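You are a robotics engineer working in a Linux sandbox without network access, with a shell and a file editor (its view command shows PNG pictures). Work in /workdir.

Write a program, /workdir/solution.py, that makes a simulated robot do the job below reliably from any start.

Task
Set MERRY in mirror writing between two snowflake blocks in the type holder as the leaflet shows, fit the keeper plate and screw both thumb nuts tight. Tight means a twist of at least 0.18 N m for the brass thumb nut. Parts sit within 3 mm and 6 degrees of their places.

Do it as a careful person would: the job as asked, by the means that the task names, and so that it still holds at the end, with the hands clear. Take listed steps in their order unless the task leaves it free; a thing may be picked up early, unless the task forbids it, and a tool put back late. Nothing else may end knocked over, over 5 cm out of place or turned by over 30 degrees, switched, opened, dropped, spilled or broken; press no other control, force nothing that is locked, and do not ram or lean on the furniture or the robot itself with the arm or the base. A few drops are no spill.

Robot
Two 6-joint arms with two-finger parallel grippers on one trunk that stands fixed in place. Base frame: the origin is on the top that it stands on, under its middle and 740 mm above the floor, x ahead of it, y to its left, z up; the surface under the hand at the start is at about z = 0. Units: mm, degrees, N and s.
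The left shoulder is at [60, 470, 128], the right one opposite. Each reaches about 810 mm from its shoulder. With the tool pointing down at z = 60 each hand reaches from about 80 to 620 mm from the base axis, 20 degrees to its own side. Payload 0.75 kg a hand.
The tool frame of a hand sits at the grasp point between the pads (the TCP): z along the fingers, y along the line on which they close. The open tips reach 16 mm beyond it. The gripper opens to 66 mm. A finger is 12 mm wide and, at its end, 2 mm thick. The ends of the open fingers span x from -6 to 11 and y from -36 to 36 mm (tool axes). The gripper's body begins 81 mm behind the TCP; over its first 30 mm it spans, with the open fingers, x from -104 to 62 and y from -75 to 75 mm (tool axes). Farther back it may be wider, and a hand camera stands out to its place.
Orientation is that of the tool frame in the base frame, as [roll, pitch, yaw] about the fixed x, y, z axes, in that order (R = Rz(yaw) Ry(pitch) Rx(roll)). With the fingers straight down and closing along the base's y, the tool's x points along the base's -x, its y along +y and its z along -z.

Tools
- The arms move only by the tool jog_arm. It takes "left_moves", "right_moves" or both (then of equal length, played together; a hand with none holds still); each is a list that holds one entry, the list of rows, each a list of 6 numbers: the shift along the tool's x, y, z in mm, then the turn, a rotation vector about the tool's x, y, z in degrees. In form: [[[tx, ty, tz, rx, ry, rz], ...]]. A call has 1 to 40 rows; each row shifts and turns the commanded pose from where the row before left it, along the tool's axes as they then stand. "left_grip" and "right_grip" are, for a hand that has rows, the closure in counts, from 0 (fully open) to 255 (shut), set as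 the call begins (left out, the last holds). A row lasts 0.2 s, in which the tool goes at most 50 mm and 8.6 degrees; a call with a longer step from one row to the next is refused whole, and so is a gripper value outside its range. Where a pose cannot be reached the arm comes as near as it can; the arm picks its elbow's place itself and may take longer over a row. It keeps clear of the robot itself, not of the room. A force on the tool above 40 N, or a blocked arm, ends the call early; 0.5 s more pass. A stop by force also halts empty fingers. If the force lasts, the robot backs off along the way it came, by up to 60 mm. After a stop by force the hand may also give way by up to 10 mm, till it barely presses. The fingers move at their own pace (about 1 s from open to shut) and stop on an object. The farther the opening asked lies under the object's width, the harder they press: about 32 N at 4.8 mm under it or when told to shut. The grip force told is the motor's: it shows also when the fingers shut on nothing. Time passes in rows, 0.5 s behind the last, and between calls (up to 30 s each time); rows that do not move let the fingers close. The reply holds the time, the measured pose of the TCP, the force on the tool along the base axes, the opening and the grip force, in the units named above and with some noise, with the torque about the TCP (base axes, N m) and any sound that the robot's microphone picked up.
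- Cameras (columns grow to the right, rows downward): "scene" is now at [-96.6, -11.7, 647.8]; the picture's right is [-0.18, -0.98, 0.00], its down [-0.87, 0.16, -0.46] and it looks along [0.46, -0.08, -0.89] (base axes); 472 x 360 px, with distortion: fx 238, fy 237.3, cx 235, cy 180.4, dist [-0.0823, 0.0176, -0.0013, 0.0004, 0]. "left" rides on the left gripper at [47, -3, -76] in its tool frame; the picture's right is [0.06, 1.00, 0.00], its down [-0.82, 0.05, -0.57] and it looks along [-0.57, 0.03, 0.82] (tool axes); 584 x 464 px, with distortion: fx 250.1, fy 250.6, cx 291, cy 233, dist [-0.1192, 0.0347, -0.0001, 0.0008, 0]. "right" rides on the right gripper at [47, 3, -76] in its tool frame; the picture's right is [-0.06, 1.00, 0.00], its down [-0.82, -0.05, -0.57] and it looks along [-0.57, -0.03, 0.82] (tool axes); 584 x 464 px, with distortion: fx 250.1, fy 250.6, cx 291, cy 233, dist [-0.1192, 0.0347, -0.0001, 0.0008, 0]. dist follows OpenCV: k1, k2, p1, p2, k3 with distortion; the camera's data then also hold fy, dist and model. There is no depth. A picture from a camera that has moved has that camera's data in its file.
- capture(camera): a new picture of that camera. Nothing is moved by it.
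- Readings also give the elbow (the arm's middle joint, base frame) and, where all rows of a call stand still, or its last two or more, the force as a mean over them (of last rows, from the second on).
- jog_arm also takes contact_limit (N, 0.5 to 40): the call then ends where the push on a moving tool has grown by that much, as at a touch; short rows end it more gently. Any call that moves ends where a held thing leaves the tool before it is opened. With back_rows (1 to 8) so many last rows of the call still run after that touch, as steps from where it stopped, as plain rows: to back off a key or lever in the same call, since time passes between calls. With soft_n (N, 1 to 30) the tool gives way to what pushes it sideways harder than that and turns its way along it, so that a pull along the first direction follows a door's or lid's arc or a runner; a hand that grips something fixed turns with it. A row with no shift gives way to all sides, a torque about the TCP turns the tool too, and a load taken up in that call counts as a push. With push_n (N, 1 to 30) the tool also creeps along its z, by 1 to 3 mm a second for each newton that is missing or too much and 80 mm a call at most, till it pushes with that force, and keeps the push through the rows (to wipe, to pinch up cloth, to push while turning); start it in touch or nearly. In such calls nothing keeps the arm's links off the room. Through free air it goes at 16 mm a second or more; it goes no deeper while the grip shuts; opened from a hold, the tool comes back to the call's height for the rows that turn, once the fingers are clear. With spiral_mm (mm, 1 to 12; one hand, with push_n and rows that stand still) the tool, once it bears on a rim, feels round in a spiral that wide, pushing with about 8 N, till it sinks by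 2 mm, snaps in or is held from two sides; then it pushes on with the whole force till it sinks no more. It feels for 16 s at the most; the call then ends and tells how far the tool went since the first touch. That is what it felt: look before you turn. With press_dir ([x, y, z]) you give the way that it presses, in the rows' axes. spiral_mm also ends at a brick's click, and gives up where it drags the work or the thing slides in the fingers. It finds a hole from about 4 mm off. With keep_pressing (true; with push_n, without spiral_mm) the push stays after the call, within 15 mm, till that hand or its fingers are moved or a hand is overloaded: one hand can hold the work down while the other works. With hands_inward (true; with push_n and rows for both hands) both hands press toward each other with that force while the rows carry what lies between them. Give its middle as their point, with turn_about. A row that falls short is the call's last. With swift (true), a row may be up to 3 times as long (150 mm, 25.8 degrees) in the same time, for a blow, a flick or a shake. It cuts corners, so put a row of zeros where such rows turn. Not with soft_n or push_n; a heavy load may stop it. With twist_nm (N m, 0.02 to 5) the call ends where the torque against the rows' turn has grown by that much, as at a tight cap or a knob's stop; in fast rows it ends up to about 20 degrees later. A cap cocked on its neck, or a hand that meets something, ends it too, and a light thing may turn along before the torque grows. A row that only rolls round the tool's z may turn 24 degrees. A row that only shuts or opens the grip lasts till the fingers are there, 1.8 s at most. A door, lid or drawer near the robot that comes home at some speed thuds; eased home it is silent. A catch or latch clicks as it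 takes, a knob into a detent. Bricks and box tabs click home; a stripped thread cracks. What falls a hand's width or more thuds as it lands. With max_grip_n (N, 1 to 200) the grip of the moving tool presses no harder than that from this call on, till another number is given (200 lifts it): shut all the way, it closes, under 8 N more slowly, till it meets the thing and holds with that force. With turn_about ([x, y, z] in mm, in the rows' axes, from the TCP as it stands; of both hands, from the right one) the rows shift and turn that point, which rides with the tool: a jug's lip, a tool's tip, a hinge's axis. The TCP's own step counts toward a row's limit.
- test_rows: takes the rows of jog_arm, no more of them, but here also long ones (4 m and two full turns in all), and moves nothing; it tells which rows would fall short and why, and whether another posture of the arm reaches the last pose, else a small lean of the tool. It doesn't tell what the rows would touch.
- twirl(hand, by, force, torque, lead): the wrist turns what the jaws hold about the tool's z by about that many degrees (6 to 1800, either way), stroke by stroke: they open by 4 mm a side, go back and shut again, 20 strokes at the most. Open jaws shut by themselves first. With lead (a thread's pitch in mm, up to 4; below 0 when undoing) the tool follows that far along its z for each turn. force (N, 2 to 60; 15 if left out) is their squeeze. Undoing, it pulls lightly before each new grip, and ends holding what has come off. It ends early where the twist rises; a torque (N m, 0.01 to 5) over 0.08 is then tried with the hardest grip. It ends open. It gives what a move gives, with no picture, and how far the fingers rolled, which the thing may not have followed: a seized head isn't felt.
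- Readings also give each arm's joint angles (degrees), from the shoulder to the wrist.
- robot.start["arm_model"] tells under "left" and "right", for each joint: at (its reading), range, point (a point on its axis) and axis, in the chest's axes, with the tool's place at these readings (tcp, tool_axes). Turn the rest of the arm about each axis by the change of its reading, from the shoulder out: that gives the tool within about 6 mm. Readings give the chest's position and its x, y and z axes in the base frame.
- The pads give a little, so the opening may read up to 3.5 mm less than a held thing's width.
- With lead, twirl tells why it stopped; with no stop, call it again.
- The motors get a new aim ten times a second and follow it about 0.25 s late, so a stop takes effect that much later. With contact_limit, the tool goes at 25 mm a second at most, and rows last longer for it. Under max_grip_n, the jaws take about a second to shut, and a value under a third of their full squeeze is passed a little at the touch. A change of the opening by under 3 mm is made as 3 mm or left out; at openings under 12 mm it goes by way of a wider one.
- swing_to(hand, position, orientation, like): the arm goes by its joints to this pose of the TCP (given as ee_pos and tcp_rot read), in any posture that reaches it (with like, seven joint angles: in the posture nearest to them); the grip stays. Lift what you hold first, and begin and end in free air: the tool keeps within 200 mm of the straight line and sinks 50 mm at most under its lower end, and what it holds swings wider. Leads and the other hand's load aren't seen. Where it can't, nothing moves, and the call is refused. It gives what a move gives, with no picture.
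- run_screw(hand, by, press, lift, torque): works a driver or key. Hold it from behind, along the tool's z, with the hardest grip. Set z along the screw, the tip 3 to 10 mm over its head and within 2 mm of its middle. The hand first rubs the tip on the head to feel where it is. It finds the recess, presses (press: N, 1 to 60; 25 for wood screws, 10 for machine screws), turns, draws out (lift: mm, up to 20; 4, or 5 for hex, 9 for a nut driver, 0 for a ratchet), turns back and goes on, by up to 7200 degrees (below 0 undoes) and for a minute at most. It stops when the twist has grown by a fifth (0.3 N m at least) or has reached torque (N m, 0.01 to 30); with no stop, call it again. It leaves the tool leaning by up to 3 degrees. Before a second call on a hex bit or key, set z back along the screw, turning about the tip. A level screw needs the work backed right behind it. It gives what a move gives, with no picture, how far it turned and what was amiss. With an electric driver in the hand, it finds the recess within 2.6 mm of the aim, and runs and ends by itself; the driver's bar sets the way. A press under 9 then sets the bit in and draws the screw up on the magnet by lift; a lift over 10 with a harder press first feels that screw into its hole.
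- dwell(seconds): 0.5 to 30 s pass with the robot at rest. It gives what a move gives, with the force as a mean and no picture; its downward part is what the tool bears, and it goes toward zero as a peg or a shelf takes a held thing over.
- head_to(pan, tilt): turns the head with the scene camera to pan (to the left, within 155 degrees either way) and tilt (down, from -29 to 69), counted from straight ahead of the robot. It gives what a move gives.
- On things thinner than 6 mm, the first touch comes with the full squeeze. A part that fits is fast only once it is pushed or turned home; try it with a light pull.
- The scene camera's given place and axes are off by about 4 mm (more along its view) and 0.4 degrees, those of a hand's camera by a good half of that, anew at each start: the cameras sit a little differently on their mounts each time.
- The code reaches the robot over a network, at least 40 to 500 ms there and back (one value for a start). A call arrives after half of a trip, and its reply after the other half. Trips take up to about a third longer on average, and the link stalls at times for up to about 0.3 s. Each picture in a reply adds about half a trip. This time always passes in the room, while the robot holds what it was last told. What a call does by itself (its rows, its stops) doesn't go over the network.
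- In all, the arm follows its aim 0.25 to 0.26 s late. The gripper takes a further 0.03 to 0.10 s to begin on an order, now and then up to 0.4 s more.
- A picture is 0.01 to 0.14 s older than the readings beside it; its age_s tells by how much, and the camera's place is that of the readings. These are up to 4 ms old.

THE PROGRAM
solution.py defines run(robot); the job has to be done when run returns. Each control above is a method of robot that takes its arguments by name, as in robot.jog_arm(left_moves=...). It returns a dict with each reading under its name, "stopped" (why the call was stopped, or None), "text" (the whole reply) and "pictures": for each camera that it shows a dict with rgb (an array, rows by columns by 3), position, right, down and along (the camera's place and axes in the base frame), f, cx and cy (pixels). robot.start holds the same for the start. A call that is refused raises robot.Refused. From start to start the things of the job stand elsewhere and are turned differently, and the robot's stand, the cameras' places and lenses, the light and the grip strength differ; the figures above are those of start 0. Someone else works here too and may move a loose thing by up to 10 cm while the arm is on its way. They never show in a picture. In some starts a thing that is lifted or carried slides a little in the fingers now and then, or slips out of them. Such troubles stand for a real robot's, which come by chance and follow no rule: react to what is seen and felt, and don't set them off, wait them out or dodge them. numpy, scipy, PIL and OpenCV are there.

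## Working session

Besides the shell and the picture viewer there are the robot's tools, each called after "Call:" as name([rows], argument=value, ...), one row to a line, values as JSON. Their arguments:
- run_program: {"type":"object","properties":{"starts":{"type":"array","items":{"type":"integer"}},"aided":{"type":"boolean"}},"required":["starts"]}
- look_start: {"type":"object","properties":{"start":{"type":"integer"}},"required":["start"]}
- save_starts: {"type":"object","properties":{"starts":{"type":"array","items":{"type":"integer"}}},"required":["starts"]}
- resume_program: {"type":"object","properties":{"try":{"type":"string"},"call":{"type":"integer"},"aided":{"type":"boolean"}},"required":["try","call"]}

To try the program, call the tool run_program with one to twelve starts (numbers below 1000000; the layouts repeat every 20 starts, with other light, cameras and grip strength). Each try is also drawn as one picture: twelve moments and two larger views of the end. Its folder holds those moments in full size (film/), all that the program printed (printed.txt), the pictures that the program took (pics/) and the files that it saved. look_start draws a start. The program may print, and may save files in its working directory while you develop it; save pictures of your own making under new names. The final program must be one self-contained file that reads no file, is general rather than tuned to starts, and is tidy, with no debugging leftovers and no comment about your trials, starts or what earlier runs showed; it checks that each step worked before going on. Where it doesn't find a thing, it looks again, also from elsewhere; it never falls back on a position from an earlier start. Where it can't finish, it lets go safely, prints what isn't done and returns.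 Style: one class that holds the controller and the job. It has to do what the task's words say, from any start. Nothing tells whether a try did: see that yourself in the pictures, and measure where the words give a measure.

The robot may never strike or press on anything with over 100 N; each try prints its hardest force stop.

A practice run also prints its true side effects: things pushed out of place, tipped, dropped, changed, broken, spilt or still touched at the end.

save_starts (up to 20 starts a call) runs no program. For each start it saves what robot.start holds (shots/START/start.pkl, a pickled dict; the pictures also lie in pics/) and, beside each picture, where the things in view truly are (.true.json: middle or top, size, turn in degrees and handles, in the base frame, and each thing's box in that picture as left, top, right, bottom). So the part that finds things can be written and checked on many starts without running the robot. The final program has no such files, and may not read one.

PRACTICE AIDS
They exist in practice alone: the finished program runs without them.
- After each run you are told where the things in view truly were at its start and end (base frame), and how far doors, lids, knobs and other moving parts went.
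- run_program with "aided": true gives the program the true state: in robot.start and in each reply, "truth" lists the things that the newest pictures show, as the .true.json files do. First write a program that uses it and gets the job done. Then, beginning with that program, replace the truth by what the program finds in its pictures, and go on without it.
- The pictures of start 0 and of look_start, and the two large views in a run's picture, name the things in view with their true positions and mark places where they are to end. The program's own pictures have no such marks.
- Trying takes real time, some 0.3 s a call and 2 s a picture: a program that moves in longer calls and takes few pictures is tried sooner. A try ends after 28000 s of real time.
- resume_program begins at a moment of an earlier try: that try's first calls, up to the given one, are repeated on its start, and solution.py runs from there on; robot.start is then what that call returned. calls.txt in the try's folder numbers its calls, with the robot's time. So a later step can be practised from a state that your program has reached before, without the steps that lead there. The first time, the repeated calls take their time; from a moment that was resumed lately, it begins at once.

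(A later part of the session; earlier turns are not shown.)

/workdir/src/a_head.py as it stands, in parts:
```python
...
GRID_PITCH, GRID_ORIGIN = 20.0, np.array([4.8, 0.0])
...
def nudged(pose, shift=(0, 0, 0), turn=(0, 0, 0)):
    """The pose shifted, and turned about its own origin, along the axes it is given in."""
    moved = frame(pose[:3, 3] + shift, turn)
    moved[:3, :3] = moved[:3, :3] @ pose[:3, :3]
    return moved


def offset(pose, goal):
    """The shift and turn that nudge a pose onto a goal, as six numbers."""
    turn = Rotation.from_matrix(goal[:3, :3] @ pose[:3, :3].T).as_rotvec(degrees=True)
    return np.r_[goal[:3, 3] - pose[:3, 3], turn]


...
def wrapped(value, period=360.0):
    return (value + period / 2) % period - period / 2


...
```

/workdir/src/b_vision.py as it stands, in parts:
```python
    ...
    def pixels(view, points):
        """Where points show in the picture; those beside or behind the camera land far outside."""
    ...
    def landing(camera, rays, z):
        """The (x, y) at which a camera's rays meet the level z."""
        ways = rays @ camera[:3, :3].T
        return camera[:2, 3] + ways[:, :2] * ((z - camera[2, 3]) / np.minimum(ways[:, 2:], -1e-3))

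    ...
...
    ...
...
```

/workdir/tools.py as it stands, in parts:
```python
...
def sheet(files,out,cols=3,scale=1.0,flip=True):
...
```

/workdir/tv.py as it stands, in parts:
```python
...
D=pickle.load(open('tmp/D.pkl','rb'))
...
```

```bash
                                (TIP_X[1], y, TIP_Z),
                                (TIP_X[1] + 30 * WIDENS, y + side * 30 * THICKENS, TIP_Z - 30)])
            for start, end, count in zip(corners, corners[1:], (14, 7, 14)):
                points.append(np.linspace(start, end, count + 2)[1:-1])
                tangents.append(np.tile(side * (end - start) / np.linalg.norm(end - start), (count, 1)))
        view.pose = arm.told_mount
        tool, share = self.fit_edges(view, np.eye(4), (np.vstack(points), np.vstack(tangents)),
                                     (5, 5, 5, 0, 0, 0), (14, 6, 3, 2))
        if share > 0.8:
            arm.mount = np.linalg.inv(tool) @ arm.told_mount
        return share > 0.8

    # ------------------------------------------------------------------ the board

    @staticmethod
    def mat_mask(view, expected, share):
        """The pixels with the mat's green; at least that share of the expected ones is mat."""
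        lit = view.light > np.percentile(view.light[expected], 60) - 1.1
        tints = view.tint[expected & lit]
        level = np.median(tints[tints < np.percentile(tints, 50 * share) + 0.07])
        mask = (lit & (view.tint < level + 0.06) & (view.hidden == 0)).astype(np.uint8)
        mask = cv2.morphologyEx(mask, cv2.MORPH_CLOSE, np.ones((3, 3), np.uint8))
        return cv2.morphologyEx(mask, cv2.MORPH_OPEN, np.ones((5, 5), np.uint8))

    def find_board(self, view):
        """The board's pose in the base frame from the scene camera, or None."""
        grid = plane((0, -700), (800, 700), 2.0)
        mask = self.mat_mask(view, np.ones(view.tint.shape, bool), 0.06)
        mask = cv2.morphologyEx(self.from_above(view, mask, grid, MAT_Z)[0], cv2.MORPH_CLOSE,
                                np.ones((9, 9), np.uint8))
        count, labels, stats, _ = cv2.connectedComponentsWithStats(mask)
        if count < 2:
            return None
        points = grid[labels == 1 + stats[1:, cv2.CC_STAT_AREA].argmax()]
        best = None
        for yaw in np.arange(-45, 45, 0.25):
            turned = points[::5] @ upright(0, 0, 0, yaw)[:2, :2]
            low, high = np.percentile(turned, (0.5, 99.5), axis=0)
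            if best is None or np.prod(high - low) < np.prod(best[0]):
                best = high - low, upright(0, 0, 0, yaw) @ upright(*(low + high) / 2, 0)
        return best[1] if np.abs(best[0] - 2 * MAT_HALF).max() < 40 else None

    def grid_lines(self, view, mat):
        """Points on the mat's printed lines: rays, the axis across each, weights and mm per pixel."""
        grey = np.log(view.rgb.mean(axis=2) + 8)
        gu, gv, uu, uv, vv = (ndimage.gaussian_filter(grey, 1.1, order=order)
                              for order in ((0, 1), (1, 0), (0, 2), (1, 1), (2, 0)))
        inner = cv2.erode(mat, np.ones((7, 7), np.uint8)) > 0
        if inner.sum() < 3000:
            return None
        strength = -(uu + vv) / (1.48 * np.median(np.abs(uu + vv)[inner]))
        chosen = inner & (strength > 1.8)
        gu, gv, uu, uv, vv, strength = (a[chosen] for a in (gu, gv, uu, uv, vv, strength))
        angle = 0.5 * np.arctan2(2 * uv, uu - vv) + np.pi / 2
        normals = np.c_[np.cos(angle), np.sin(angle)]
        curve = np.minimum((uu + vv) / 2 - np.hypot((uu - vv) / 2, uv), -1e-9)
        crest = -normals * ((gu * normals[:, 0] + gv * normals[:, 1]) / curve)[:, None]
        pixels = np.argwhere(chosen)[:, ::-1] + np.clip(crest, -1, 1)
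        rays = self.rays(view, pixels)
        spots = self.landing(view.pose, rays, MAT_Z)
        along, across = (np.abs(self.landing(view.pose, self.rays(view, pixels + step), MAT_Z) - spots)
                         for step in (normals[:, ::-1] * (-1, 1), normals))
        axis = along.argmin(axis=1)
        size = across[np.arange(len(axis)), axis]
        good = ((np.abs(crest).max(axis=1) <= 0.55) & (along.min(axis=1) < 0.45 * along.max(axis=1))
                & (size < 2.2) & (rays @ view.pose[2, :3] < -0.2))
        if good.sum() < 150:
            return None
        return rays[good], axis[good], np.minimum(strength[good], 6), size[good]

    def fix_on_grid(self, view, wide):
        """The camera's true pose from the mat's grid, or None; wide, where the guess may be far off."""
        samples = plane((4, 4), np.array(view.tint.shape[::-1]) - 4, 6).reshape(-1, 2).astype(int)
        samples = samples[self.shows(view, samples)]
        sample_rays, (u, v) = self.rays(view, samples), samples.T

        def on_mat(camera):
            low, high = (self.landing(camera, sample_rays, z) for z in (MAT_Z, RIM_Z))
            return ((outside(low, MAT_HALF) < 0) & (outside(low, HOLDER_HALF) > 0)
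                    & (outside(high, HOLDER_HALF) > 0))

        expected = np.zeros(view.tint.shape, bool)
        expected[v, u] = on_mat(view.pose)
        if expected.sum() < 200:
            return None
        view.mat = self.mat_mask(view, expected, 0.4)
        lines = self.grid_lines(view, view.mat)
        if lines is None:
            return None
        rays, axis, weight, size = lines
        spots = self.landing(view.pose, rays, MAT_Z)
        order = np.argsort(np.linalg.norm(spots - np.average(spots, 0, weight / size ** 2), axis=1))

        def across(camera, some):
            return (self.landing(camera, rays[some], MAT_Z) - GRID_ORIGIN)[np.arange(len(some)), axis[some]]

        def in_phase(camera, some):
            waves = weight[some] * np.exp(2j * np.pi * across(camera, some) / GRID_PITCH)
            sums = np.array([waves[axis[some] == i].sum() for i in (0, 1)])
            return np.abs(sums).sum(), nudged(camera, (*-np.angle(sums) * GRID_PITCH / 2 / np.pi, 0))

        def refined(camera):
            for part, scale in ((3, 1.5), (2, 1.0), (1, 0.7), (1, 0.3)):
                some = order[:max(150, len(order) // part)]

                def misfit(trial):
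                    return wrapped(across(trial, some), GRID_PITCH) / size[some] * np.sqrt(weight[some] / 4)

                camera = settle(camera, misfit, (3, 3, 3, 1, 1, 1), scale)
            close = np.abs(misfit(camera)) < 0.5
            return min(close[axis[some] == i].sum() for i in (0, 1)), close.mean(), camera

        turns, lifts = (np.arange(-6, 6.1, 2), (-12, -4, 4, 12)) if wide else ((0,), (0,))
        guesses = [in_phase(nudged(view.pose, (0, 0, lift), (a, b, c)), order[:max(150, len(order) // 3):2])
                   for a in turns for b in turns for c in turns for lift in lifts]
        guesses.sort(key=lambda guess: -guess[0])
        count, share, camera = max((refined(guess) for _, guess in guesses[:5]), key=lambda fit: fit[1])
        view.quality = count, share
        if count < 60 or share < 0.3:
            return None
        if wide:
            bright = view.light[v, u] > np.median(view.light[view.mat > 0]) - 0.5
            votes = np.where(view.mat[v, u] > 0, 1, -1 * bright)
            cells = [nudged(camera, (*cell, 0)) for cell in plane((-40, -40), (40, 40), GRID_PITCH).reshape(-1, 2)]
            camera = max(cells, key=lambda cell: votes[on_mat(cell)].sum())
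        return camera

    # ------------------------------------------------------------------ the parts

    @staticmethod
    def glyph_field(kind):
        """Distances to a glyph's outline, below zero inside, every 0.1 mm over 40 x 40 mm."""
        if kind == SNOWFLAKE:
            arm = [([(0, 0), (0, 7.9)], 1.1), ([(-2.4, 6.4), (0, 4), (2.4, 6.4)], 0.8)]
            strokes = [(np.array(points) @ upright(0, 0, 0, yaw)[:2, :2], radius)
                       for points, radius in arm for yaw in range(0, 360, 60)]
        else:
            strokes = [(np.array(points, float), 1.8) for points in STROKES[kind]]
        face = plane((-20, -20), (20, 20), 0.1)[..., ::-1] * (-1, 1)
        field = np.full(face.shape[:2], np.inf)
        for points, radius in strokes:
            for start, way in zip(points, np.diff(points, axis=0)):
                share = np.clip((face - start) @ way / (way @ way), 0, 1)[..., None]
                field = np.minimum(field, np.linalg.norm(face - start - share * way, axis=-1) - radius)
        return field.astype(np.float32)

    def to_glyph(self, kind, points):
        cells = ((points[..., ::-1] + 20) * 10).astype(np.float32)
        return cv2.remap(self.fields[kind], cells, None, cv2.INTER_LINEAR, borderMode=cv2.BORDER_REPLICATE)

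    def fit_block(self, view, kind, pose, spread, in_line=False):
        """Fit a drawing of the block to the picture; gives its pose and how well it explains it.

        In line with others, only the block's face is compared.
        """
        def distances(trial, rays):
            camera = np.linalg.inv(trial) @ view.pose
            foot, top = self.landing(camera, rays, 0.0), self.landing(camera, rays, 1.0)

            def at(*levels):
                return foot + np.array(levels)[:, None, None] * (top - foot)

            glyph = self.to_glyph(kind, at(FACE_TOP, (FACE_TOP + GLYPH_TOP) / 2, GLYPH_TOP)).min(axis=0)
            if in_line:
                return glyph, outside(at(FACE_TOP)[0], BODY_HALF)
            return glyph, np.minimum(outside(at(*np.linspace(FOOT_TOP, FACE_TOP, 7)), BODY_HALF).min(axis=0),
                                     outside(at(0, FOOT_TOP / 2, FOOT_TOP), FOOT_HALF).min(axis=0))

        anchor, score = pose, 0.0
        size = np.linalg.norm(placed(pose, (0, 0, FACE_TOP)) - view.pose[:3, 3]) / view.lens[0, 0]
        box = [(*corner, z) for corner in rectangle(FOOT_HALF + 4) for z in (0, GLYPH_TOP)]
        for blur in (2.0 * size + 0.3, 1.3 * size):
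            corners = np.clip(self.pixels(view, placed(pose, box)), 0, view.tint.shape[::-1])
            pixels = plane(corners.min(axis=0), corners.max(axis=0), 1).reshape(-1, 2).astype(int)
            pixels = pixels[self.shows(view, pixels)]
            if not 100 < len(pixels) < 30000:
                return pose, 0.0
            rays = self.rays(view, pixels)
            near = distances(pose, rays)[1] < (-0.5 if in_line else 2.5)
            if near.sum() * size ** 2 < 150:
                return pose, 0.0
            rays, seen = rays[near], view.warmth[pixels[near, 1], pixels[near, 0]]

            def drawing(trial):
                glyph, wood = (0.5 - 0.5 * np.tanh(d / blur) for d in distances(trial, rays))
                layers = [glyph, 1 - glyph] if in_line else [glyph, wood * (1 - glyph), (1 - wood) * (1 - glyph)]
                return np.column_stack(layers)

            for _ in range(2):
                shades = np.linalg.lstsq(drawing(pose), seen, rcond=None)[0]
                if shades[1] - shades[0] < 0.15:
                    return pose, 0.0
                pose = settle(pose, lambda trial: drawing(trial) @ shades - seen, spread,
                              0.2 * (shades[1] - shades[0]), anchor, rounds=3)
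            score = 1 - np.mean((drawing(pose) @ shades - seen) ** 2) / seen.var()
        return pose, score

    def find_blocks(self, view, middle, reach, z=MAT_Z):
        """The upright blocks that stand at height z within reach of a point."""
        grid = plane(np.subtract(middle, reach + 11), np.add(middle, reach + 11), 1.0)
        warmth, trusted = self.from_above(view, view.warmth, grid, z + GLYPH_TOP - 1)
        disc = np.linalg.norm(plane((-10, -10), (10, 10), 1.0), axis=-1) <= 10.5
        spots = np.argwhere(disc) - 10
        mean, square = (cv2.filter2D(a, -1, disc / disc.sum()) for a in (warmth, warmth ** 2))
        cells = np.argwhere(ndimage.binary_erosion(trusted, disc) & (square - mean ** 2 > 0.07 ** 2))
        if not len(cells):
            return []
        labels = [(kind, yaw) for kind in self.fields for yaw in range(-180, 180, 6)]
        drawings = np.array([np.tanh(self.to_glyph(kind, (spots @ upright(0, 0, 0, yaw)[:2, :2])[None])[0])
                             for kind, yaw in labels])
        patches = warmth[cells[:, :1] + spots[:, 0], cells[:, 1:] + spots[:, 1]]
        for rows in (drawings, patches):
            rows -= rows.mean(axis=1, keepdims=True)
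            rows /= np.linalg.norm(rows, axis=1, keepdims=True)
        matches = patches @ drawings.T
        best, blocks = matches.max(axis=1), []
        while best.max() > 0.62:
            top = best.argmax()
            close = np.flatnonzero(np.abs(cells - cells[top]).max(axis=1) <= 3)
            scores = matches[close].max(axis=0)
            fits, tried = [], []
            for index in np.argsort(-scores):
                kind, yaw = labels[index]
                if scores[index] < best[top] - 0.15 or len(tried) == 4:
                    break
                period = 180 if kind in (SNOWFLAKE, "N") else 360
                if any(kind == other and abs(wrapped(yaw - turn, period)) < 25 for other, turn in tried):
                    continue
                tried.append((kind, yaw))
                x, y = grid[tuple(cells[close[matches[close, index].argmax()]])]
                pose, score = self.fit_block(view, kind, upright(x, y, z, yaw), (2, 2, 0, 0, 0, 6))
                fits.append(SimpleNamespace(kind=kind, pose=pose, score=score))
            block = max(fits, key=lambda fit: fit.score)
            if block.score > 0.72:
                blocks.append(block)
            best[np.linalg.norm(cells - cells[top], axis=1) < (17 if block.score > 0.72 else 8)] = 0
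        return blocks

    def find_nuts(self, view, middle, reach, z=MAT_Z):
        """The poses of the nuts that stand at height z within reach of a point."""
        grid = plane(np.subtract(middle, reach + 18), np.add(middle, reach + 18), 1.0)
        red, trusted = self.from_above(view, view.red, grid, z + NUT_HEIGHT)
        radius = np.linalg.norm(plane((-17, -17), (17, 17), 1.0), axis=-1)
        drawing = np.clip(np.minimum(NUT_RADIUS - radius, radius - NUT_BORE + 0.5), 0, 1).astype(np.float32)
        match = np.pad(cv2.matchTemplate(red, drawing, cv2.TM_CCOEFF_NORMED), 17)
        match *= ndimage.binary_erosion(trusted, radius < NUT_RADIUS)
        nuts = []
        while match.max() > 0.7:
            spot = grid[np.unravel_index(match.argmax(), match.shape)]
            match[np.linalg.norm(grid - spot, axis=-1) < 22] = 0
            pose, share = max((self.fit_edges(view, upright(*spot, z, yaw), self.nut_edges,
                                              (2, 2, 0, 0, 0, 5), (4, 2)) for yaw in (-10, 0, 10)),
                              key=lambda fit: fit[1])
            if share > 0.75:
                nuts.append(pose)
        return nuts

    def find_plate(self, view):
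        """The plate's pose on its rests or on the mat, or None."""
        grid = plane((-330, -480), (330, 480), 3.0)
        stencil = plane((-135, -135), (135, 135), 3.0)
        fits = []
        for z in (REST_Z, MAT_Z):
            red, trusted = self.from_above(view, view.red, grid, z + PLATE_THICK)
            cool = self.from_above(view, view.warmth, grid, z + PLATE_THICK)[0] < 0.13
            bright = red > 1.18 * np.median(view.red[view.mat > 0])
            votes = (np.where(bright & cool, 1, -1) * trusted).astype(np.float32)
            best = (0, None)
            for yaw in range(-90, 90, 2):
                local = stencil @ upright(0, 0, 0, yaw)[:2, :2]
                rim = outside(local, PLATE_HALF)
                drawing = np.where((rim < 0) & (outside(local, WINDOW_HALF) > 0), 1, -1) * (rim < 6)
                match = cv2.filter2D(votes, -1, drawing / np.abs(drawing).sum(), borderType=cv2.BORDER_CONSTANT)
                if match.max() > best[0]:
                    best = match.max(), upright(*grid[np.unravel_index(match.argmax(), match.shape)], z, yaw)
            if best[0] > 0.4:
                fits.append(self.fit_edges(view, best[1], self.plate_edges, (4, 4, 4, 1, 1, 2), (8, 4, 2)))
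        pose, share = max(fits, key=lambda fit: fit[1], default=(None, 0))
        return pose if share > 0.7 else None

E
cat > tv.py <<'E'
import sys,time,pickle,json,numpy as np,cv2
np.set_printoptions(suppress=True,linewidth=200,precision=2)
src=open('src/a_head.py').read()+"\nclass TypeSetter:\n"+'''
    def __init__(self):
        self.fields={k:self.glyph_field(k) for k in [*STROKES,SNOWFLAKE]}
        j=lambda *parts:tuple(np.vstack(a) for a in zip(*parts))
        self.nut_edges=j(outline(polygon(NUT_RADIUS,12),NUT_HEIGHT,3),outline(polygon(NUT_BORE,16)[::-1],NUT_HEIGHT,3))
        self.plate_edges=j(outline(rectangle(PLATE_HALF),PLATE_THICK,4),outline(rectangle(WINDOW_HALF)[::-1],PLATE_THICK,3),*[outline(polygon(HOLE_RADIUS,16)[::-1]+(0,y),PLATE_THICK,3) for y in(-STUD_Y,STUD_Y)])
'''+open('src/b_vision.py').read()
exec(src)
from kin import pose_of
S=TypeSetter()
D=pickle.load(open('tmp/D.pkl','rb'))
def mkview(d):
    tag,h,p,T,r,truth,b=d
    v=S.view_of(p); M=np.linalg.inv(pose_of(r,h))@v.pose
    arm=SimpleNamespace(told_mount=M,mount=M,gap=66)
    ok=S.calibrate(arm,v); v.pose=T; S.hide_fingers(v,arm); return v,arm,ok
E
cat > tv1.py <<'E'
from tv import *
rng=np.random.default_rng(0)
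for s in D:
    st,log=pickle.load(open(f'runs/005_start{s}/log.pkl','rb'))
    sc=[l for l in log if l[0]=='scene'][0][4]['pictures']['scene']
    t=time.time(); B=S.find_board(S.view_of(sc)); print(s,D[s][0][6],B[:2,3],yaw_of(B),time.time()-t)
    out=[]
    for i,d in enumerate(D[s]):
        v,arm,ok=mkview(d); T=d[3]
        wide=i in(0,1,16,19)
        v.pose=nudged(T,rng.uniform(-1,1,3)*([20,20,10] if wide else 3),rng.uniform(-1,1,3)*(5 if wide else .6))
        t=time.time(); F=S.fix_on_grid(v,wide)
        print(' ',i,d[0][:8],ok,None if F is None else offset(T,F),np.array(v.quality),round(time.time()-t,2))
E
python3 tv1.py
```

```text
2 [250.0, -60.0, 26.0] [253.95 -52.99] -0.25 0.22744441032409668
  0 survey True [-1.94 -1.32  1.12  0.26 -0.43 -0.  ] [271.     0.48] 0.55
  1 survey90 True [ 0.26  0.43 -0.14 -0.1   0.06  0.01] [199.     0.49] 0.22
  2 snowflak False [ 0.98  0.23 -0.33 -0.1   0.27 -0.01] [327.     0.51] 0.05
  3 letter m False [ 0.02  2.14 -0.34 -0.8  -0.03  0.07] [214.     0.36] 0.04
  4 letter e True [ 0.15 -0.08 -0.14  0.01  0.05 -0.02] [307.    0.5] 0.05
  5 letter r False [-0.19  0.08 -0.05 -0.03 -0.06  0.01] [401.     0.53] 0.05
  6 letter r True [ 0.49  0.84 -0.61 -0.26  0.17  0.02] [245.     0.47] 0.05
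  7 letter y False [ 0.11 -0.14  0.06  0.05  0.04  0.02] [372.     0.53] 0.05
  8 snowflak False [ 3.17  0.68 -0.21 -0.11  0.89 -0.05] [292.    0.4] 0.05
  9 letter n False [-0.45 -0.01  0.21  0.02 -0.13  0.02] [334.    0.5] 0.05
  10 letter l True [-0.03  0.5  -0.1  -0.17 -0.01 -0.01] [519.     0.58] 0.05
  11 holder True [ 0.98 -0.21 -0.1   0.04  0.27 -0.06] [559.     0.57] 0.05
  12 holder True [ 1.    1.13 -0.11 -0.38  0.32 -0.06] [752.     0.58] 0.05
  13 stud True [ 0.45  0.82  0.05 -0.3   0.14  0.03] [366.    0.5] 0.04
  14 stud True [ 0.56 -0.3   0.1   0.1   0.2  -0.  ] [735.     0.62] 0.05
  15 stud True [ 0.52 -1.23  0.18  0.42  0.16  0.  ] [358.     0.43] 0.05
  16 nuts True [-0.66 -1.06 -0.32  0.23 -0.15 -0.02] [1564.      0.84] 0.33
  17 nut True [ 0.51 -0.15  0.1   0.06  0.21 -0.  ] [1400.      0.76] 0.05
  18 nut True [ 0.56  0.02  0.07 -0.01  0.24  0.01] [1978.      0.79] 0.07
  19 plate True [-0.06  0.11 -0.   -0.02 -0.01  0.01] [968.     0.84] 0.25
  20 plate True [-0.04 -0.22  0.14  0.07 -0.03 -0.03] [809.     0.76] 0.04
  21 holder True [-0.12 -0.14  0.07  0.05 -0.04 -0.01] [1490.      0.81] 0.05
  22 stud True [-0.1  -0.08  0.04  0.03 -0.03 -0.  ] [1223.      0.81] 0.05
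  23 stud True [ 1.5  -0.05 -0.04  0.01  0.53 -0.01] [1571.      0.77] 0.05
  24 stud True [ 0.13  0.2  -0.   -0.07  0.04 -0.  ] [1613.     0.8] 0.05
5 [250.0, -60.0, 26.0] [246. -55.] 0.0 0.12833380699157715
  0 survey True [ 0.51 -0.07 -0.05  0.03  0.12 -0.  ] [757.     0.74] 0.27
  1 survey90 True [-0.01 -0.82  0.3   0.2  -0.   -0.  ] [567.    0.8] 0.23
  2 snowflak True [ 0.    0.58 -0.08 -0.2   0.   -0.  ] [1098.      0.75] 0.05
  3 letter m True [ 0.01  0.16 -0.05 -0.06  0.   -0.  ] [717.     0.71] 0.04
  4 letter e True [ 0.11 -0.09 -0.06  0.02  0.04 -0.01] [584.     0.71] 0.05
  5 letter r True [ 0.03 -0.05  0.02  0.02  0.01  0.  ] [985.     0.75] 0.05
  6 letter r True [ 0.02  0.25 -0.02 -0.09  0.01  0.  ] [747.     0.75] 0.05
  7 letter y True [ 0.05  0.24 -0.07 -0.09  0.02  0.  ] [813.     0.72] 0.06
  8 snowflak True [ 0.13  0.62 -0.03 -0.21  0.04 -0.02] [854.     0.75] 0.05
  9 letter n True [ 0.12  0.75 -0.19 -0.27  0.04  0.  ] [759.    0.7] 0.05
  10 letter l True [ 0.02  0.23 -0.04 -0.08  0.01 -0.  ] [1011.      0.78] 0.06
  11 holder True [ 0.33 -0.03 -0.08  0.01  0.1  -0.02] [1363.      0.84] 0.06
  12 holder True [-0.05  0.13 -0.01 -0.04 -0.01  0.01] [1538.      0.83] 0.05
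  13 stud True [ 0.07  0.19  0.03 -0.07  0.02  0.01] [1046.      0.78] 0.05
  14 stud True [ 0.95 -0.21  0.16  0.09  0.38 -0.  ] [935.     0.71] 0.05
  15 stud True [-0.06 -0.5   0.02  0.17 -0.02 -0.02] [830.     0.72] 0.06
  16 nuts True [ 0.18 -0.04 -0.03  0.01  0.04 -0.  ] [2204.      0.91] 0.38
  17 nut True [ 0.15 -0.01  0.04  0.    0.07  0.  ] [1454.      0.86] 0.05
  18 nut True [ 0.09 -0.01  0.01  0.    0.04 -0.  ] [2190.      0.87] 0.07
  19 plate True [-0.17 -0.47  0.3   0.14 -0.08 -0.03] [1076.      0.87] 0.23
  20 plate True [-0.1  -0.18  0.14  0.07 -0.06 -0.02] [868.     0.88] 0.04
  21 holder True [-0.   -0.02  0.01  0.01 -0.   -0.  ] [1741.      0.88] 0.05
  22 stud True [-0.   -0.06  0.02  0.02 -0.   -0.  ] [1604.      0.89] 0.05
  23 stud True [ 0.03 -0.   -0.   -0.    0.01  0.  ] [1689.      0.88] 0.04
  24 stud True [ 0.03  0.03 -0.   -0.01  0.01 -0.  ] [1884.     0.9] 0.05
8 [250.0, -60.0, 26.0] [252.95 -56.04] 0.25 0.1131892204284668
  0 survey True [ 0.07  0.   -0.   -0.    0.02  0.  ] [1886.     0.9] 0.29
  1 survey90 True [ 0.01 -0.01  0.01  0.    0.   -0.  ] [1361.      0.93] 0.23
  2 snowflak False [-0.  0. -0. -0. -0.  0.] [1939.      0.93] 0.04
  3 letter m False [ 0.    0.02 -0.   -0.01  0.    0.  ] [1436.      0.88] 0.04
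  4 letter e True [-0.01  0.05 -0.01 -0.02 -0.    0.  ] [1389.      0.94] 0.04
  5 letter r False [ 0.01  0.06 -0.01 -0.02  0.   -0.  ] [1791.      0.89] 0.05
  6 letter r True [-0.03  0.12  0.   -0.04 -0.01  0.  ] [1581.      0.93] 0.05
  7 letter y True [-0.04  0.19 -0.07 -0.07 -0.01  0.  ] [1647.      0.88] 0.06
  8 snowflak True [ 0.04 -0.03  0.02  0.01  0.01 -0.  ] [2040.      0.89] 0.05
  9 letter n True [ 0.   -0.01  0.    0.    0.   -0.  ] [1725.     0.9] 0.04
  10 letter l False [-0.    0.05 -0.01 -0.02 -0.    0.  ] [1926.      0.92] 0.05
  11 holder True [ 0.02 -0.01 -0.01  0.    0.01 -0.  ] [1938.      0.95] 0.05
  12 holder True [-0.01  0.    0.   -0.   -0.    0.  ] [2354.      0.93] 0.04
  13 stud True [-0.02  0.01 -0.06 -0.    0.01 -0.  ] [1621.      0.94] 0.04
  14 stud False [ 0.46 -0.09  0.07  0.04  0.17 -0.  ] [1639.      0.86] 0.06
  15 stud True [ 0.   -0.02  0.    0.01  0.   -0.  ] [2095.      0.91] 0.06
  16 nuts True [ 0.1  -0.01 -0.02  0.    0.02 -0.  ] [2419.      0.94] 0.34
  17 nut True [ 0.    0.01 -0.   -0.    0.    0.  ] [1791.      0.89] 0.05
  18 nut True [ 0.03  0.02  0.01 -0.01  0.01 -0.  ] [2349.      0.92] 0.06
  19 plate True [-0.09 -0.13  0.13  0.04 -0.04 -0.01] [1632.      0.94] 0.23
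  20 plate True [-0.04 -0.06  0.04  0.02 -0.02 -0.01] [1355.      0.96] 0.03
  21 holder True [ 0.01  0.   -0.    0.    0.    0.  ] [2386.      0.94] 0.05
  22 stud True [-0. -0.  0.  0. -0. -0.] [1950.      0.92] 0.04
  23 stud True [ 0.59  0.02  0.04 -0.01  0.21 -0.  ] [1932.      0.88] 0.05
  24 stud True [-0.02  0.02 -0.   -0.01 -0.    0.  ] [1936.      0.93] 0.05
12 [250.0, -60.0, 26.0] [251.42 -55.87] -0.5 0.10596418380737305
  0 survey False [ 0.34 -0.16  0.02  0.04  0.08 -0.01] [1416.      0.86] 0.3
  1 survey90 True [-0.13  0.01 -0.   -0.   -0.03  0.  ] [890.     0.86] 0.24
  2 snowflak False [ 0.34  0.14 -0.07 -0.05  0.1  -0.01] [1278.      0.86] 0.05
  3 letter m False [-0.01 -0.06  0.03  0.02 -0.    0.01] [1126.      0.83] 0.04
  4 letter e False [ 0.02  0.12 -0.05 -0.04  0.01  0.  ] [1239.      0.85] 0.04
  5 letter r False [ 0.12  0.5   0.02 -0.17  0.04 -0.02] [1307.     0.8] 0.05
  6 letter r True [-0.21  0.46  0.06 -0.15 -0.07  0.02] [1113.      0.83] 0.05
  7 letter y False [ 0.01  0.07 -0.02 -0.02  0.   -0.  ] [1415.      0.81] 0.06
  8 snowflak False [ 0.03  0.08 -0.   -0.03  0.01 -0.  ] [1240.      0.82] 0.05
  9 letter n True [-0.    0.07 -0.02 -0.02  0.    0.  ] [1243.     0.8] 0.05
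  10 letter l False [ 0.01  0.09 -0.02 -0.03  0.   -0.  ] [1524.      0.85] 0.05
  11 holder False [ 0.06  0.05 -0.02 -0.02  0.02 -0.  ] [1593.      0.89] 0.05
  12 holder False [-0.    0.03 -0.   -0.01 -0.    0.  ] [2035.      0.89] 0.06
  13 stud True [ 0.03  0.13  0.01 -0.05  0.01 -0.  ] [1456.      0.88] 0.05
  14 stud False [ 0.16 -0.01  0.02  0.01  0.06 -0.  ] [1590.      0.83] 0.05
  15 stud False [-0.02 -0.17  0.01  0.06 -0.   -0.01] [1719.      0.83] 0.06
  16 nuts True [ 0.25 -0.03 -0.04  0.01  0.06  0.  ] [2001.     0.9] 0.33
  17 nut True [0.04 0.   0.   0.   0.02 0.  ] [1553.      0.82] 0.05
  18 nut True [ 0.18 -0.02  0.02  0.01  0.08  0.  ] [1983.      0.82] 0.06
  19 plate True [-0.09 -0.26  0.16  0.07 -0.04 -0.02] [880.     0.85] 0.22
  20 plate True [-0.05 -0.2   0.13  0.07 -0.03 -0.02] [804.     0.81] 0.04
  21 holder True [ 0.06 -0.05 -0.    0.02  0.01 -0.  ] [1656.      0.85] 0.05
  22 stud True [ 0.08 -0.18  0.01  0.06  0.02 -0.01] [1376.      0.86] 0.05
  23 stud True [ 0.67 -0.06  0.02  0.02  0.24 -0.  ] [1719.      0.84] 0.05
  24 stud True [ 0.08  0.4  -0.02 -0.14  0.03  0.  ] [1961.      0.85] 0.06
13 [250.0, -60.0, 26.0] [254. -64.] 0.0 0.10268974304199219
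  0 survey True [-0.09  0.2  -0.05 -0.04 -0.02  0.01] [1530.      0.87] 0.28
  1 survey90 True [ 0.03  0.34 -0.14 -0.09  0.01 -0.  ] [951.     0.89] 0.25
  2 snowflak True [ 0.    0.26 -0.05 -0.09  0.    0.  ] [1635.     0.9] 0.05
  3 letter m True [ 0.03  0.04  0.02 -0.01  0.01 -0.  ] [1416.      0.87] 0.05
  4 letter e True [ 0.02 -0.01  0.01  0.01  0.01 -0.  ] [1748.      0.92] 0.04
  5 letter r False [ 0.28  0.33  0.12 -0.08  0.11 -0.05] [589.     0.69] 0.04
  6 letter r True [-0.01 -0.    0.    0.   -0.    0.  ] [1812.      0.85] 0.05
  7 letter y True [-0.06 -0.14  0.05  0.06 -0.02  0.  ] [1023.      0.83] 0.04
  8 snowflak False [-0.08 -0.16  0.15  0.07 -0.    0.03] [504.     0.68] 0.04
  9 letter n True [ 0.01  0.01  0.   -0.01  0.01  0.  ] [1615.      0.86] 0.05
  10 letter l True [ 0.01  0.03  0.01 -0.01  0.01  0.  ] [1118.      0.81] 0.04
  11 holder True [ 0.08 -0.02  0.05  0.01  0.03 -0.  ] [1413.      0.87] 0.04
  12 holder False [ 0.15  0.16  0.1  -0.04  0.06 -0.02] [1233.      0.83] 0.05
  13 stud False [ 0.05  0.02  0.03 -0.01  0.02  0.  ] [924.     0.84] 0.04
  14 stud False [-0.01 -0.06 -0.    0.02 -0.   -0.01] [1061.     0.8] 0.04
  15 stud True [ 0.03 -0.29  0.12  0.1   0.02  0.  ] [1300.      0.83] 0.06
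  16 nuts True [ 0.21  0.06 -0.01 -0.01  0.05  0.  ] [2444.      0.93] 0.36
  17 nut True [ 0.04 -0.02  0.01  0.01  0.02 -0.  ] [1789.      0.88] 0.05
  18 nut True [ 0.07  0.01  0.02 -0.01  0.03 -0.  ] [2243.      0.86] 0.07
  19 plate True [-0.11 -0.27  0.17  0.07 -0.05 -0.02] [1257.     0.9] 0.23
  20 plate True [-0.03 -0.11  0.1   0.04 -0.02 -0.02] [1009.      0.86] 0.03
  21 holder True [-0.02 -0.01  0.01  0.01 -0.01 -0.  ] [1942.      0.88] 0.04
  22 stud True [-0.08 -0.09  0.07  0.03 -0.03 -0.  ] [1791.      0.87] 0.05
  23 stud True [ 0.29 -0.02  0.01  0.    0.1  -0.  ] [1600.      0.85] 0.06
  24 stud False [ 0.03  0.15 -0.   -0.05  0.01  0.  ] [1805.      0.85] 0.06
14 [350.0, -10.0, 26.0] [344.   1.] 0.0 0.10100936889648438
  0 survey False [ 0.02  0.   -0.    0.    0.01  0.  ] [1783.      0.89] 0.26
  1 survey90 False [ 0.03 -0.06  0.03  0.02  0.01 -0.  ] [1230.     0.9] 0.22
  2 snowflak False [-0.08  0.07 -0.   -0.02 -0.02  0.01] [2054.      0.93] 0.06
  3 letter m False [ 0.04  0.08 -0.02 -0.02  0.01  0.  ] [1107.      0.88] 0.03
  4 letter e False [ 0.06  0.14 -0.03 -0.04  0.02  0.  ] [1497.      0.92] 0.05
  5 letter r False [ 0.   -0.01  0.    0.    0.   -0.  ] [1349.     0.9] 0.04
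  6 letter r True [ 0.02  0.02 -0.01 -0.    0.01  0.  ] [1854.     0.9] 0.05
  7 letter y False [ 0.03  0.04 -0.01 -0.01  0.01  0.  ] [1648.      0.91] 0.05
  8 snowflak False [-0.02 -0.05  0.04  0.02 -0.    0.  ] [1434.      0.88] 0.04
  9 letter l False [ 0.01  0.01  0.   -0.    0.    0.  ] [1825.      0.89] 0.04
  10 letter n False [ 0.24  0.64 -0.23 -0.2   0.09  0.01] [1904.      0.93] 0.05
  11 holder True [ 0.07  0.06  0.03 -0.01  0.02 -0.01] [1899.      0.91] 0.06
  12 holder False [ 0.09  0.01  0.04 -0.    0.03 -0.  ] [2010.      0.93] 0.05
  13 stud False [-0.01 -0.01  0.    0.   -0.   -0.  ] [1418.      0.88] 0.04
  14 stud False [ 0.29 -0.11  0.08  0.04  0.09 -0.  ] [2276.      0.92] 0.05
  15 stud False [-0.04 -0.01  0.    0.   -0.01  0.  ] [1928.      0.89] 0.06
  16 nuts True [ 0.28  0.14  0.02 -0.03  0.06  0.01] [2101.      0.91] 0.29
  17 nut True [-0.02  0.05 -0.01 -0.02 -0.01 -0.  ] [1679.      0.86] 0.05
  18 nut True [ 0.18  0.02  0.03 -0.01  0.08 -0.  ] [1990.      0.84] 0.06
  19 plate True [-0.03 -0.06  0.05  0.02 -0.01 -0.  ] [1093.      0.87] 0.24
  20 plate True [-0.06 -0.1   0.09  0.04 -0.03 -0.01] [929.     0.84] 0.04
  21 holder True [-0.01 -0.03  0.01  0.01 -0.   -0.  ] [1540.      0.87] 0.05
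  22 stud True [-0.01 -0.02 -0.    0.01 -0.   -0.  ] [1670.      0.89] 0.05
  23 stud False [ 0.05 -0.04  0.01  0.01  0.02 -0.  ] [1760.      0.88] 0.05
  24 stud True [ 0.01  0.05 -0.   -0.02  0.    0.  ] [1785.      0.85] 0.05
```

```bash
cd /workdir && cat > tv2.py <<'E'
from tv import *
import tools
rng=np.random.default_rng(0)
ims=[]
for s,i in ((2,8),(2,3),(8,23),(5,14)):
    d=D[s][i]; v,arm,ok=mkview(d); T=d[3]
    for k in range(3):
        v.pose=nudged(T,rng.uniform(-1,1,3)*3*(k>0),rng.uniform(-1,1,3)*.6*(k>0)); F=S.fix_on_grid(v,False); print(s,i,offset(T,F),v.quality)
    v.pose=F; rays,axis,w,size=S.grid_lines(v,v.mat); X=S.landing(F,rays,8); res=wrapped((X-GRID_ORIGIN)[np.arange(len(X)),axis],20)/size
    uv=S.pixels(v,np.c_[X,np.full(len(X),8)])
    im=cv2.resize((255*(v.rgb[...,::-1]/255)**.6).astype('u1'),None,fx=1.6,fy=1.6)
    for u,r in zip(uv,res): cv2.circle(im,tuple(np.round((u+.5)*1.6-.5).astype(int)),1,(0,255,0) if abs(r)<.5 else (0,255,255) if abs(r)<1.5 else (0,0,255),-1)
    ims.append(im)
tools.sheet(ims,'tmp/a.png',2,1)
E
python3 tv2.py
```

```text
2 8 [ 1.71 -0.88  0.67  0.27  0.47 -0.03] (np.int64(352), np.float64(0.46798917944093776))
2 8 [ 3.17 -4.3   2.17  1.13  0.91 -0.01] (np.int64(200), np.float64(0.33694181326116374))
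2 8 [ 2.73  0.1   0.26  0.05  0.74 -0.07] (np.int64(328), np.float64(0.42226228030644436))
2 3 [-0.78  0.6  -0.28 -0.25 -0.26  0.03] (np.int64(255), np.float64(0.45188492063492064))
2 3 [ 0.03 -0.52  0.14  0.16  0.04  0.04] (np.int64(255), np.float64(0.4669318746892093))
2 3 [ 0.12  0.24  0.   -0.08  0.03  0.01] (np.int64(246), np.float64(0.45761031234506694))
8 23 [ 0.55  0.02  0.03 -0.01  0.2  -0.  ] (np.int64(1935), np.float64(0.8827474090631985))
8 23 [ 0.5   0.03  0.02 -0.01  0.18 -0.  ] (np.int64(1949), np.float64(0.8860219422998781))
8 23 [ 0.59  0.03  0.04 -0.01  0.21 -0.  ] (np.int64(1933), np.float64(0.883177570093458))
5 14 [ 0.61 -0.09  0.09  0.04  0.24  0.  ] (np.int64(969), np.float64(0.7319257837492003))
5 14 [ 1.19 -0.25  0.2   0.11  0.47 -0.  ] (np.int64(908), np.float64(0.6928))
5 14 [ 0.97 -0.2   0.15  0.08  0.38 -0.  ] (np.int64(936), np.float64(0.7093469910371318))
```

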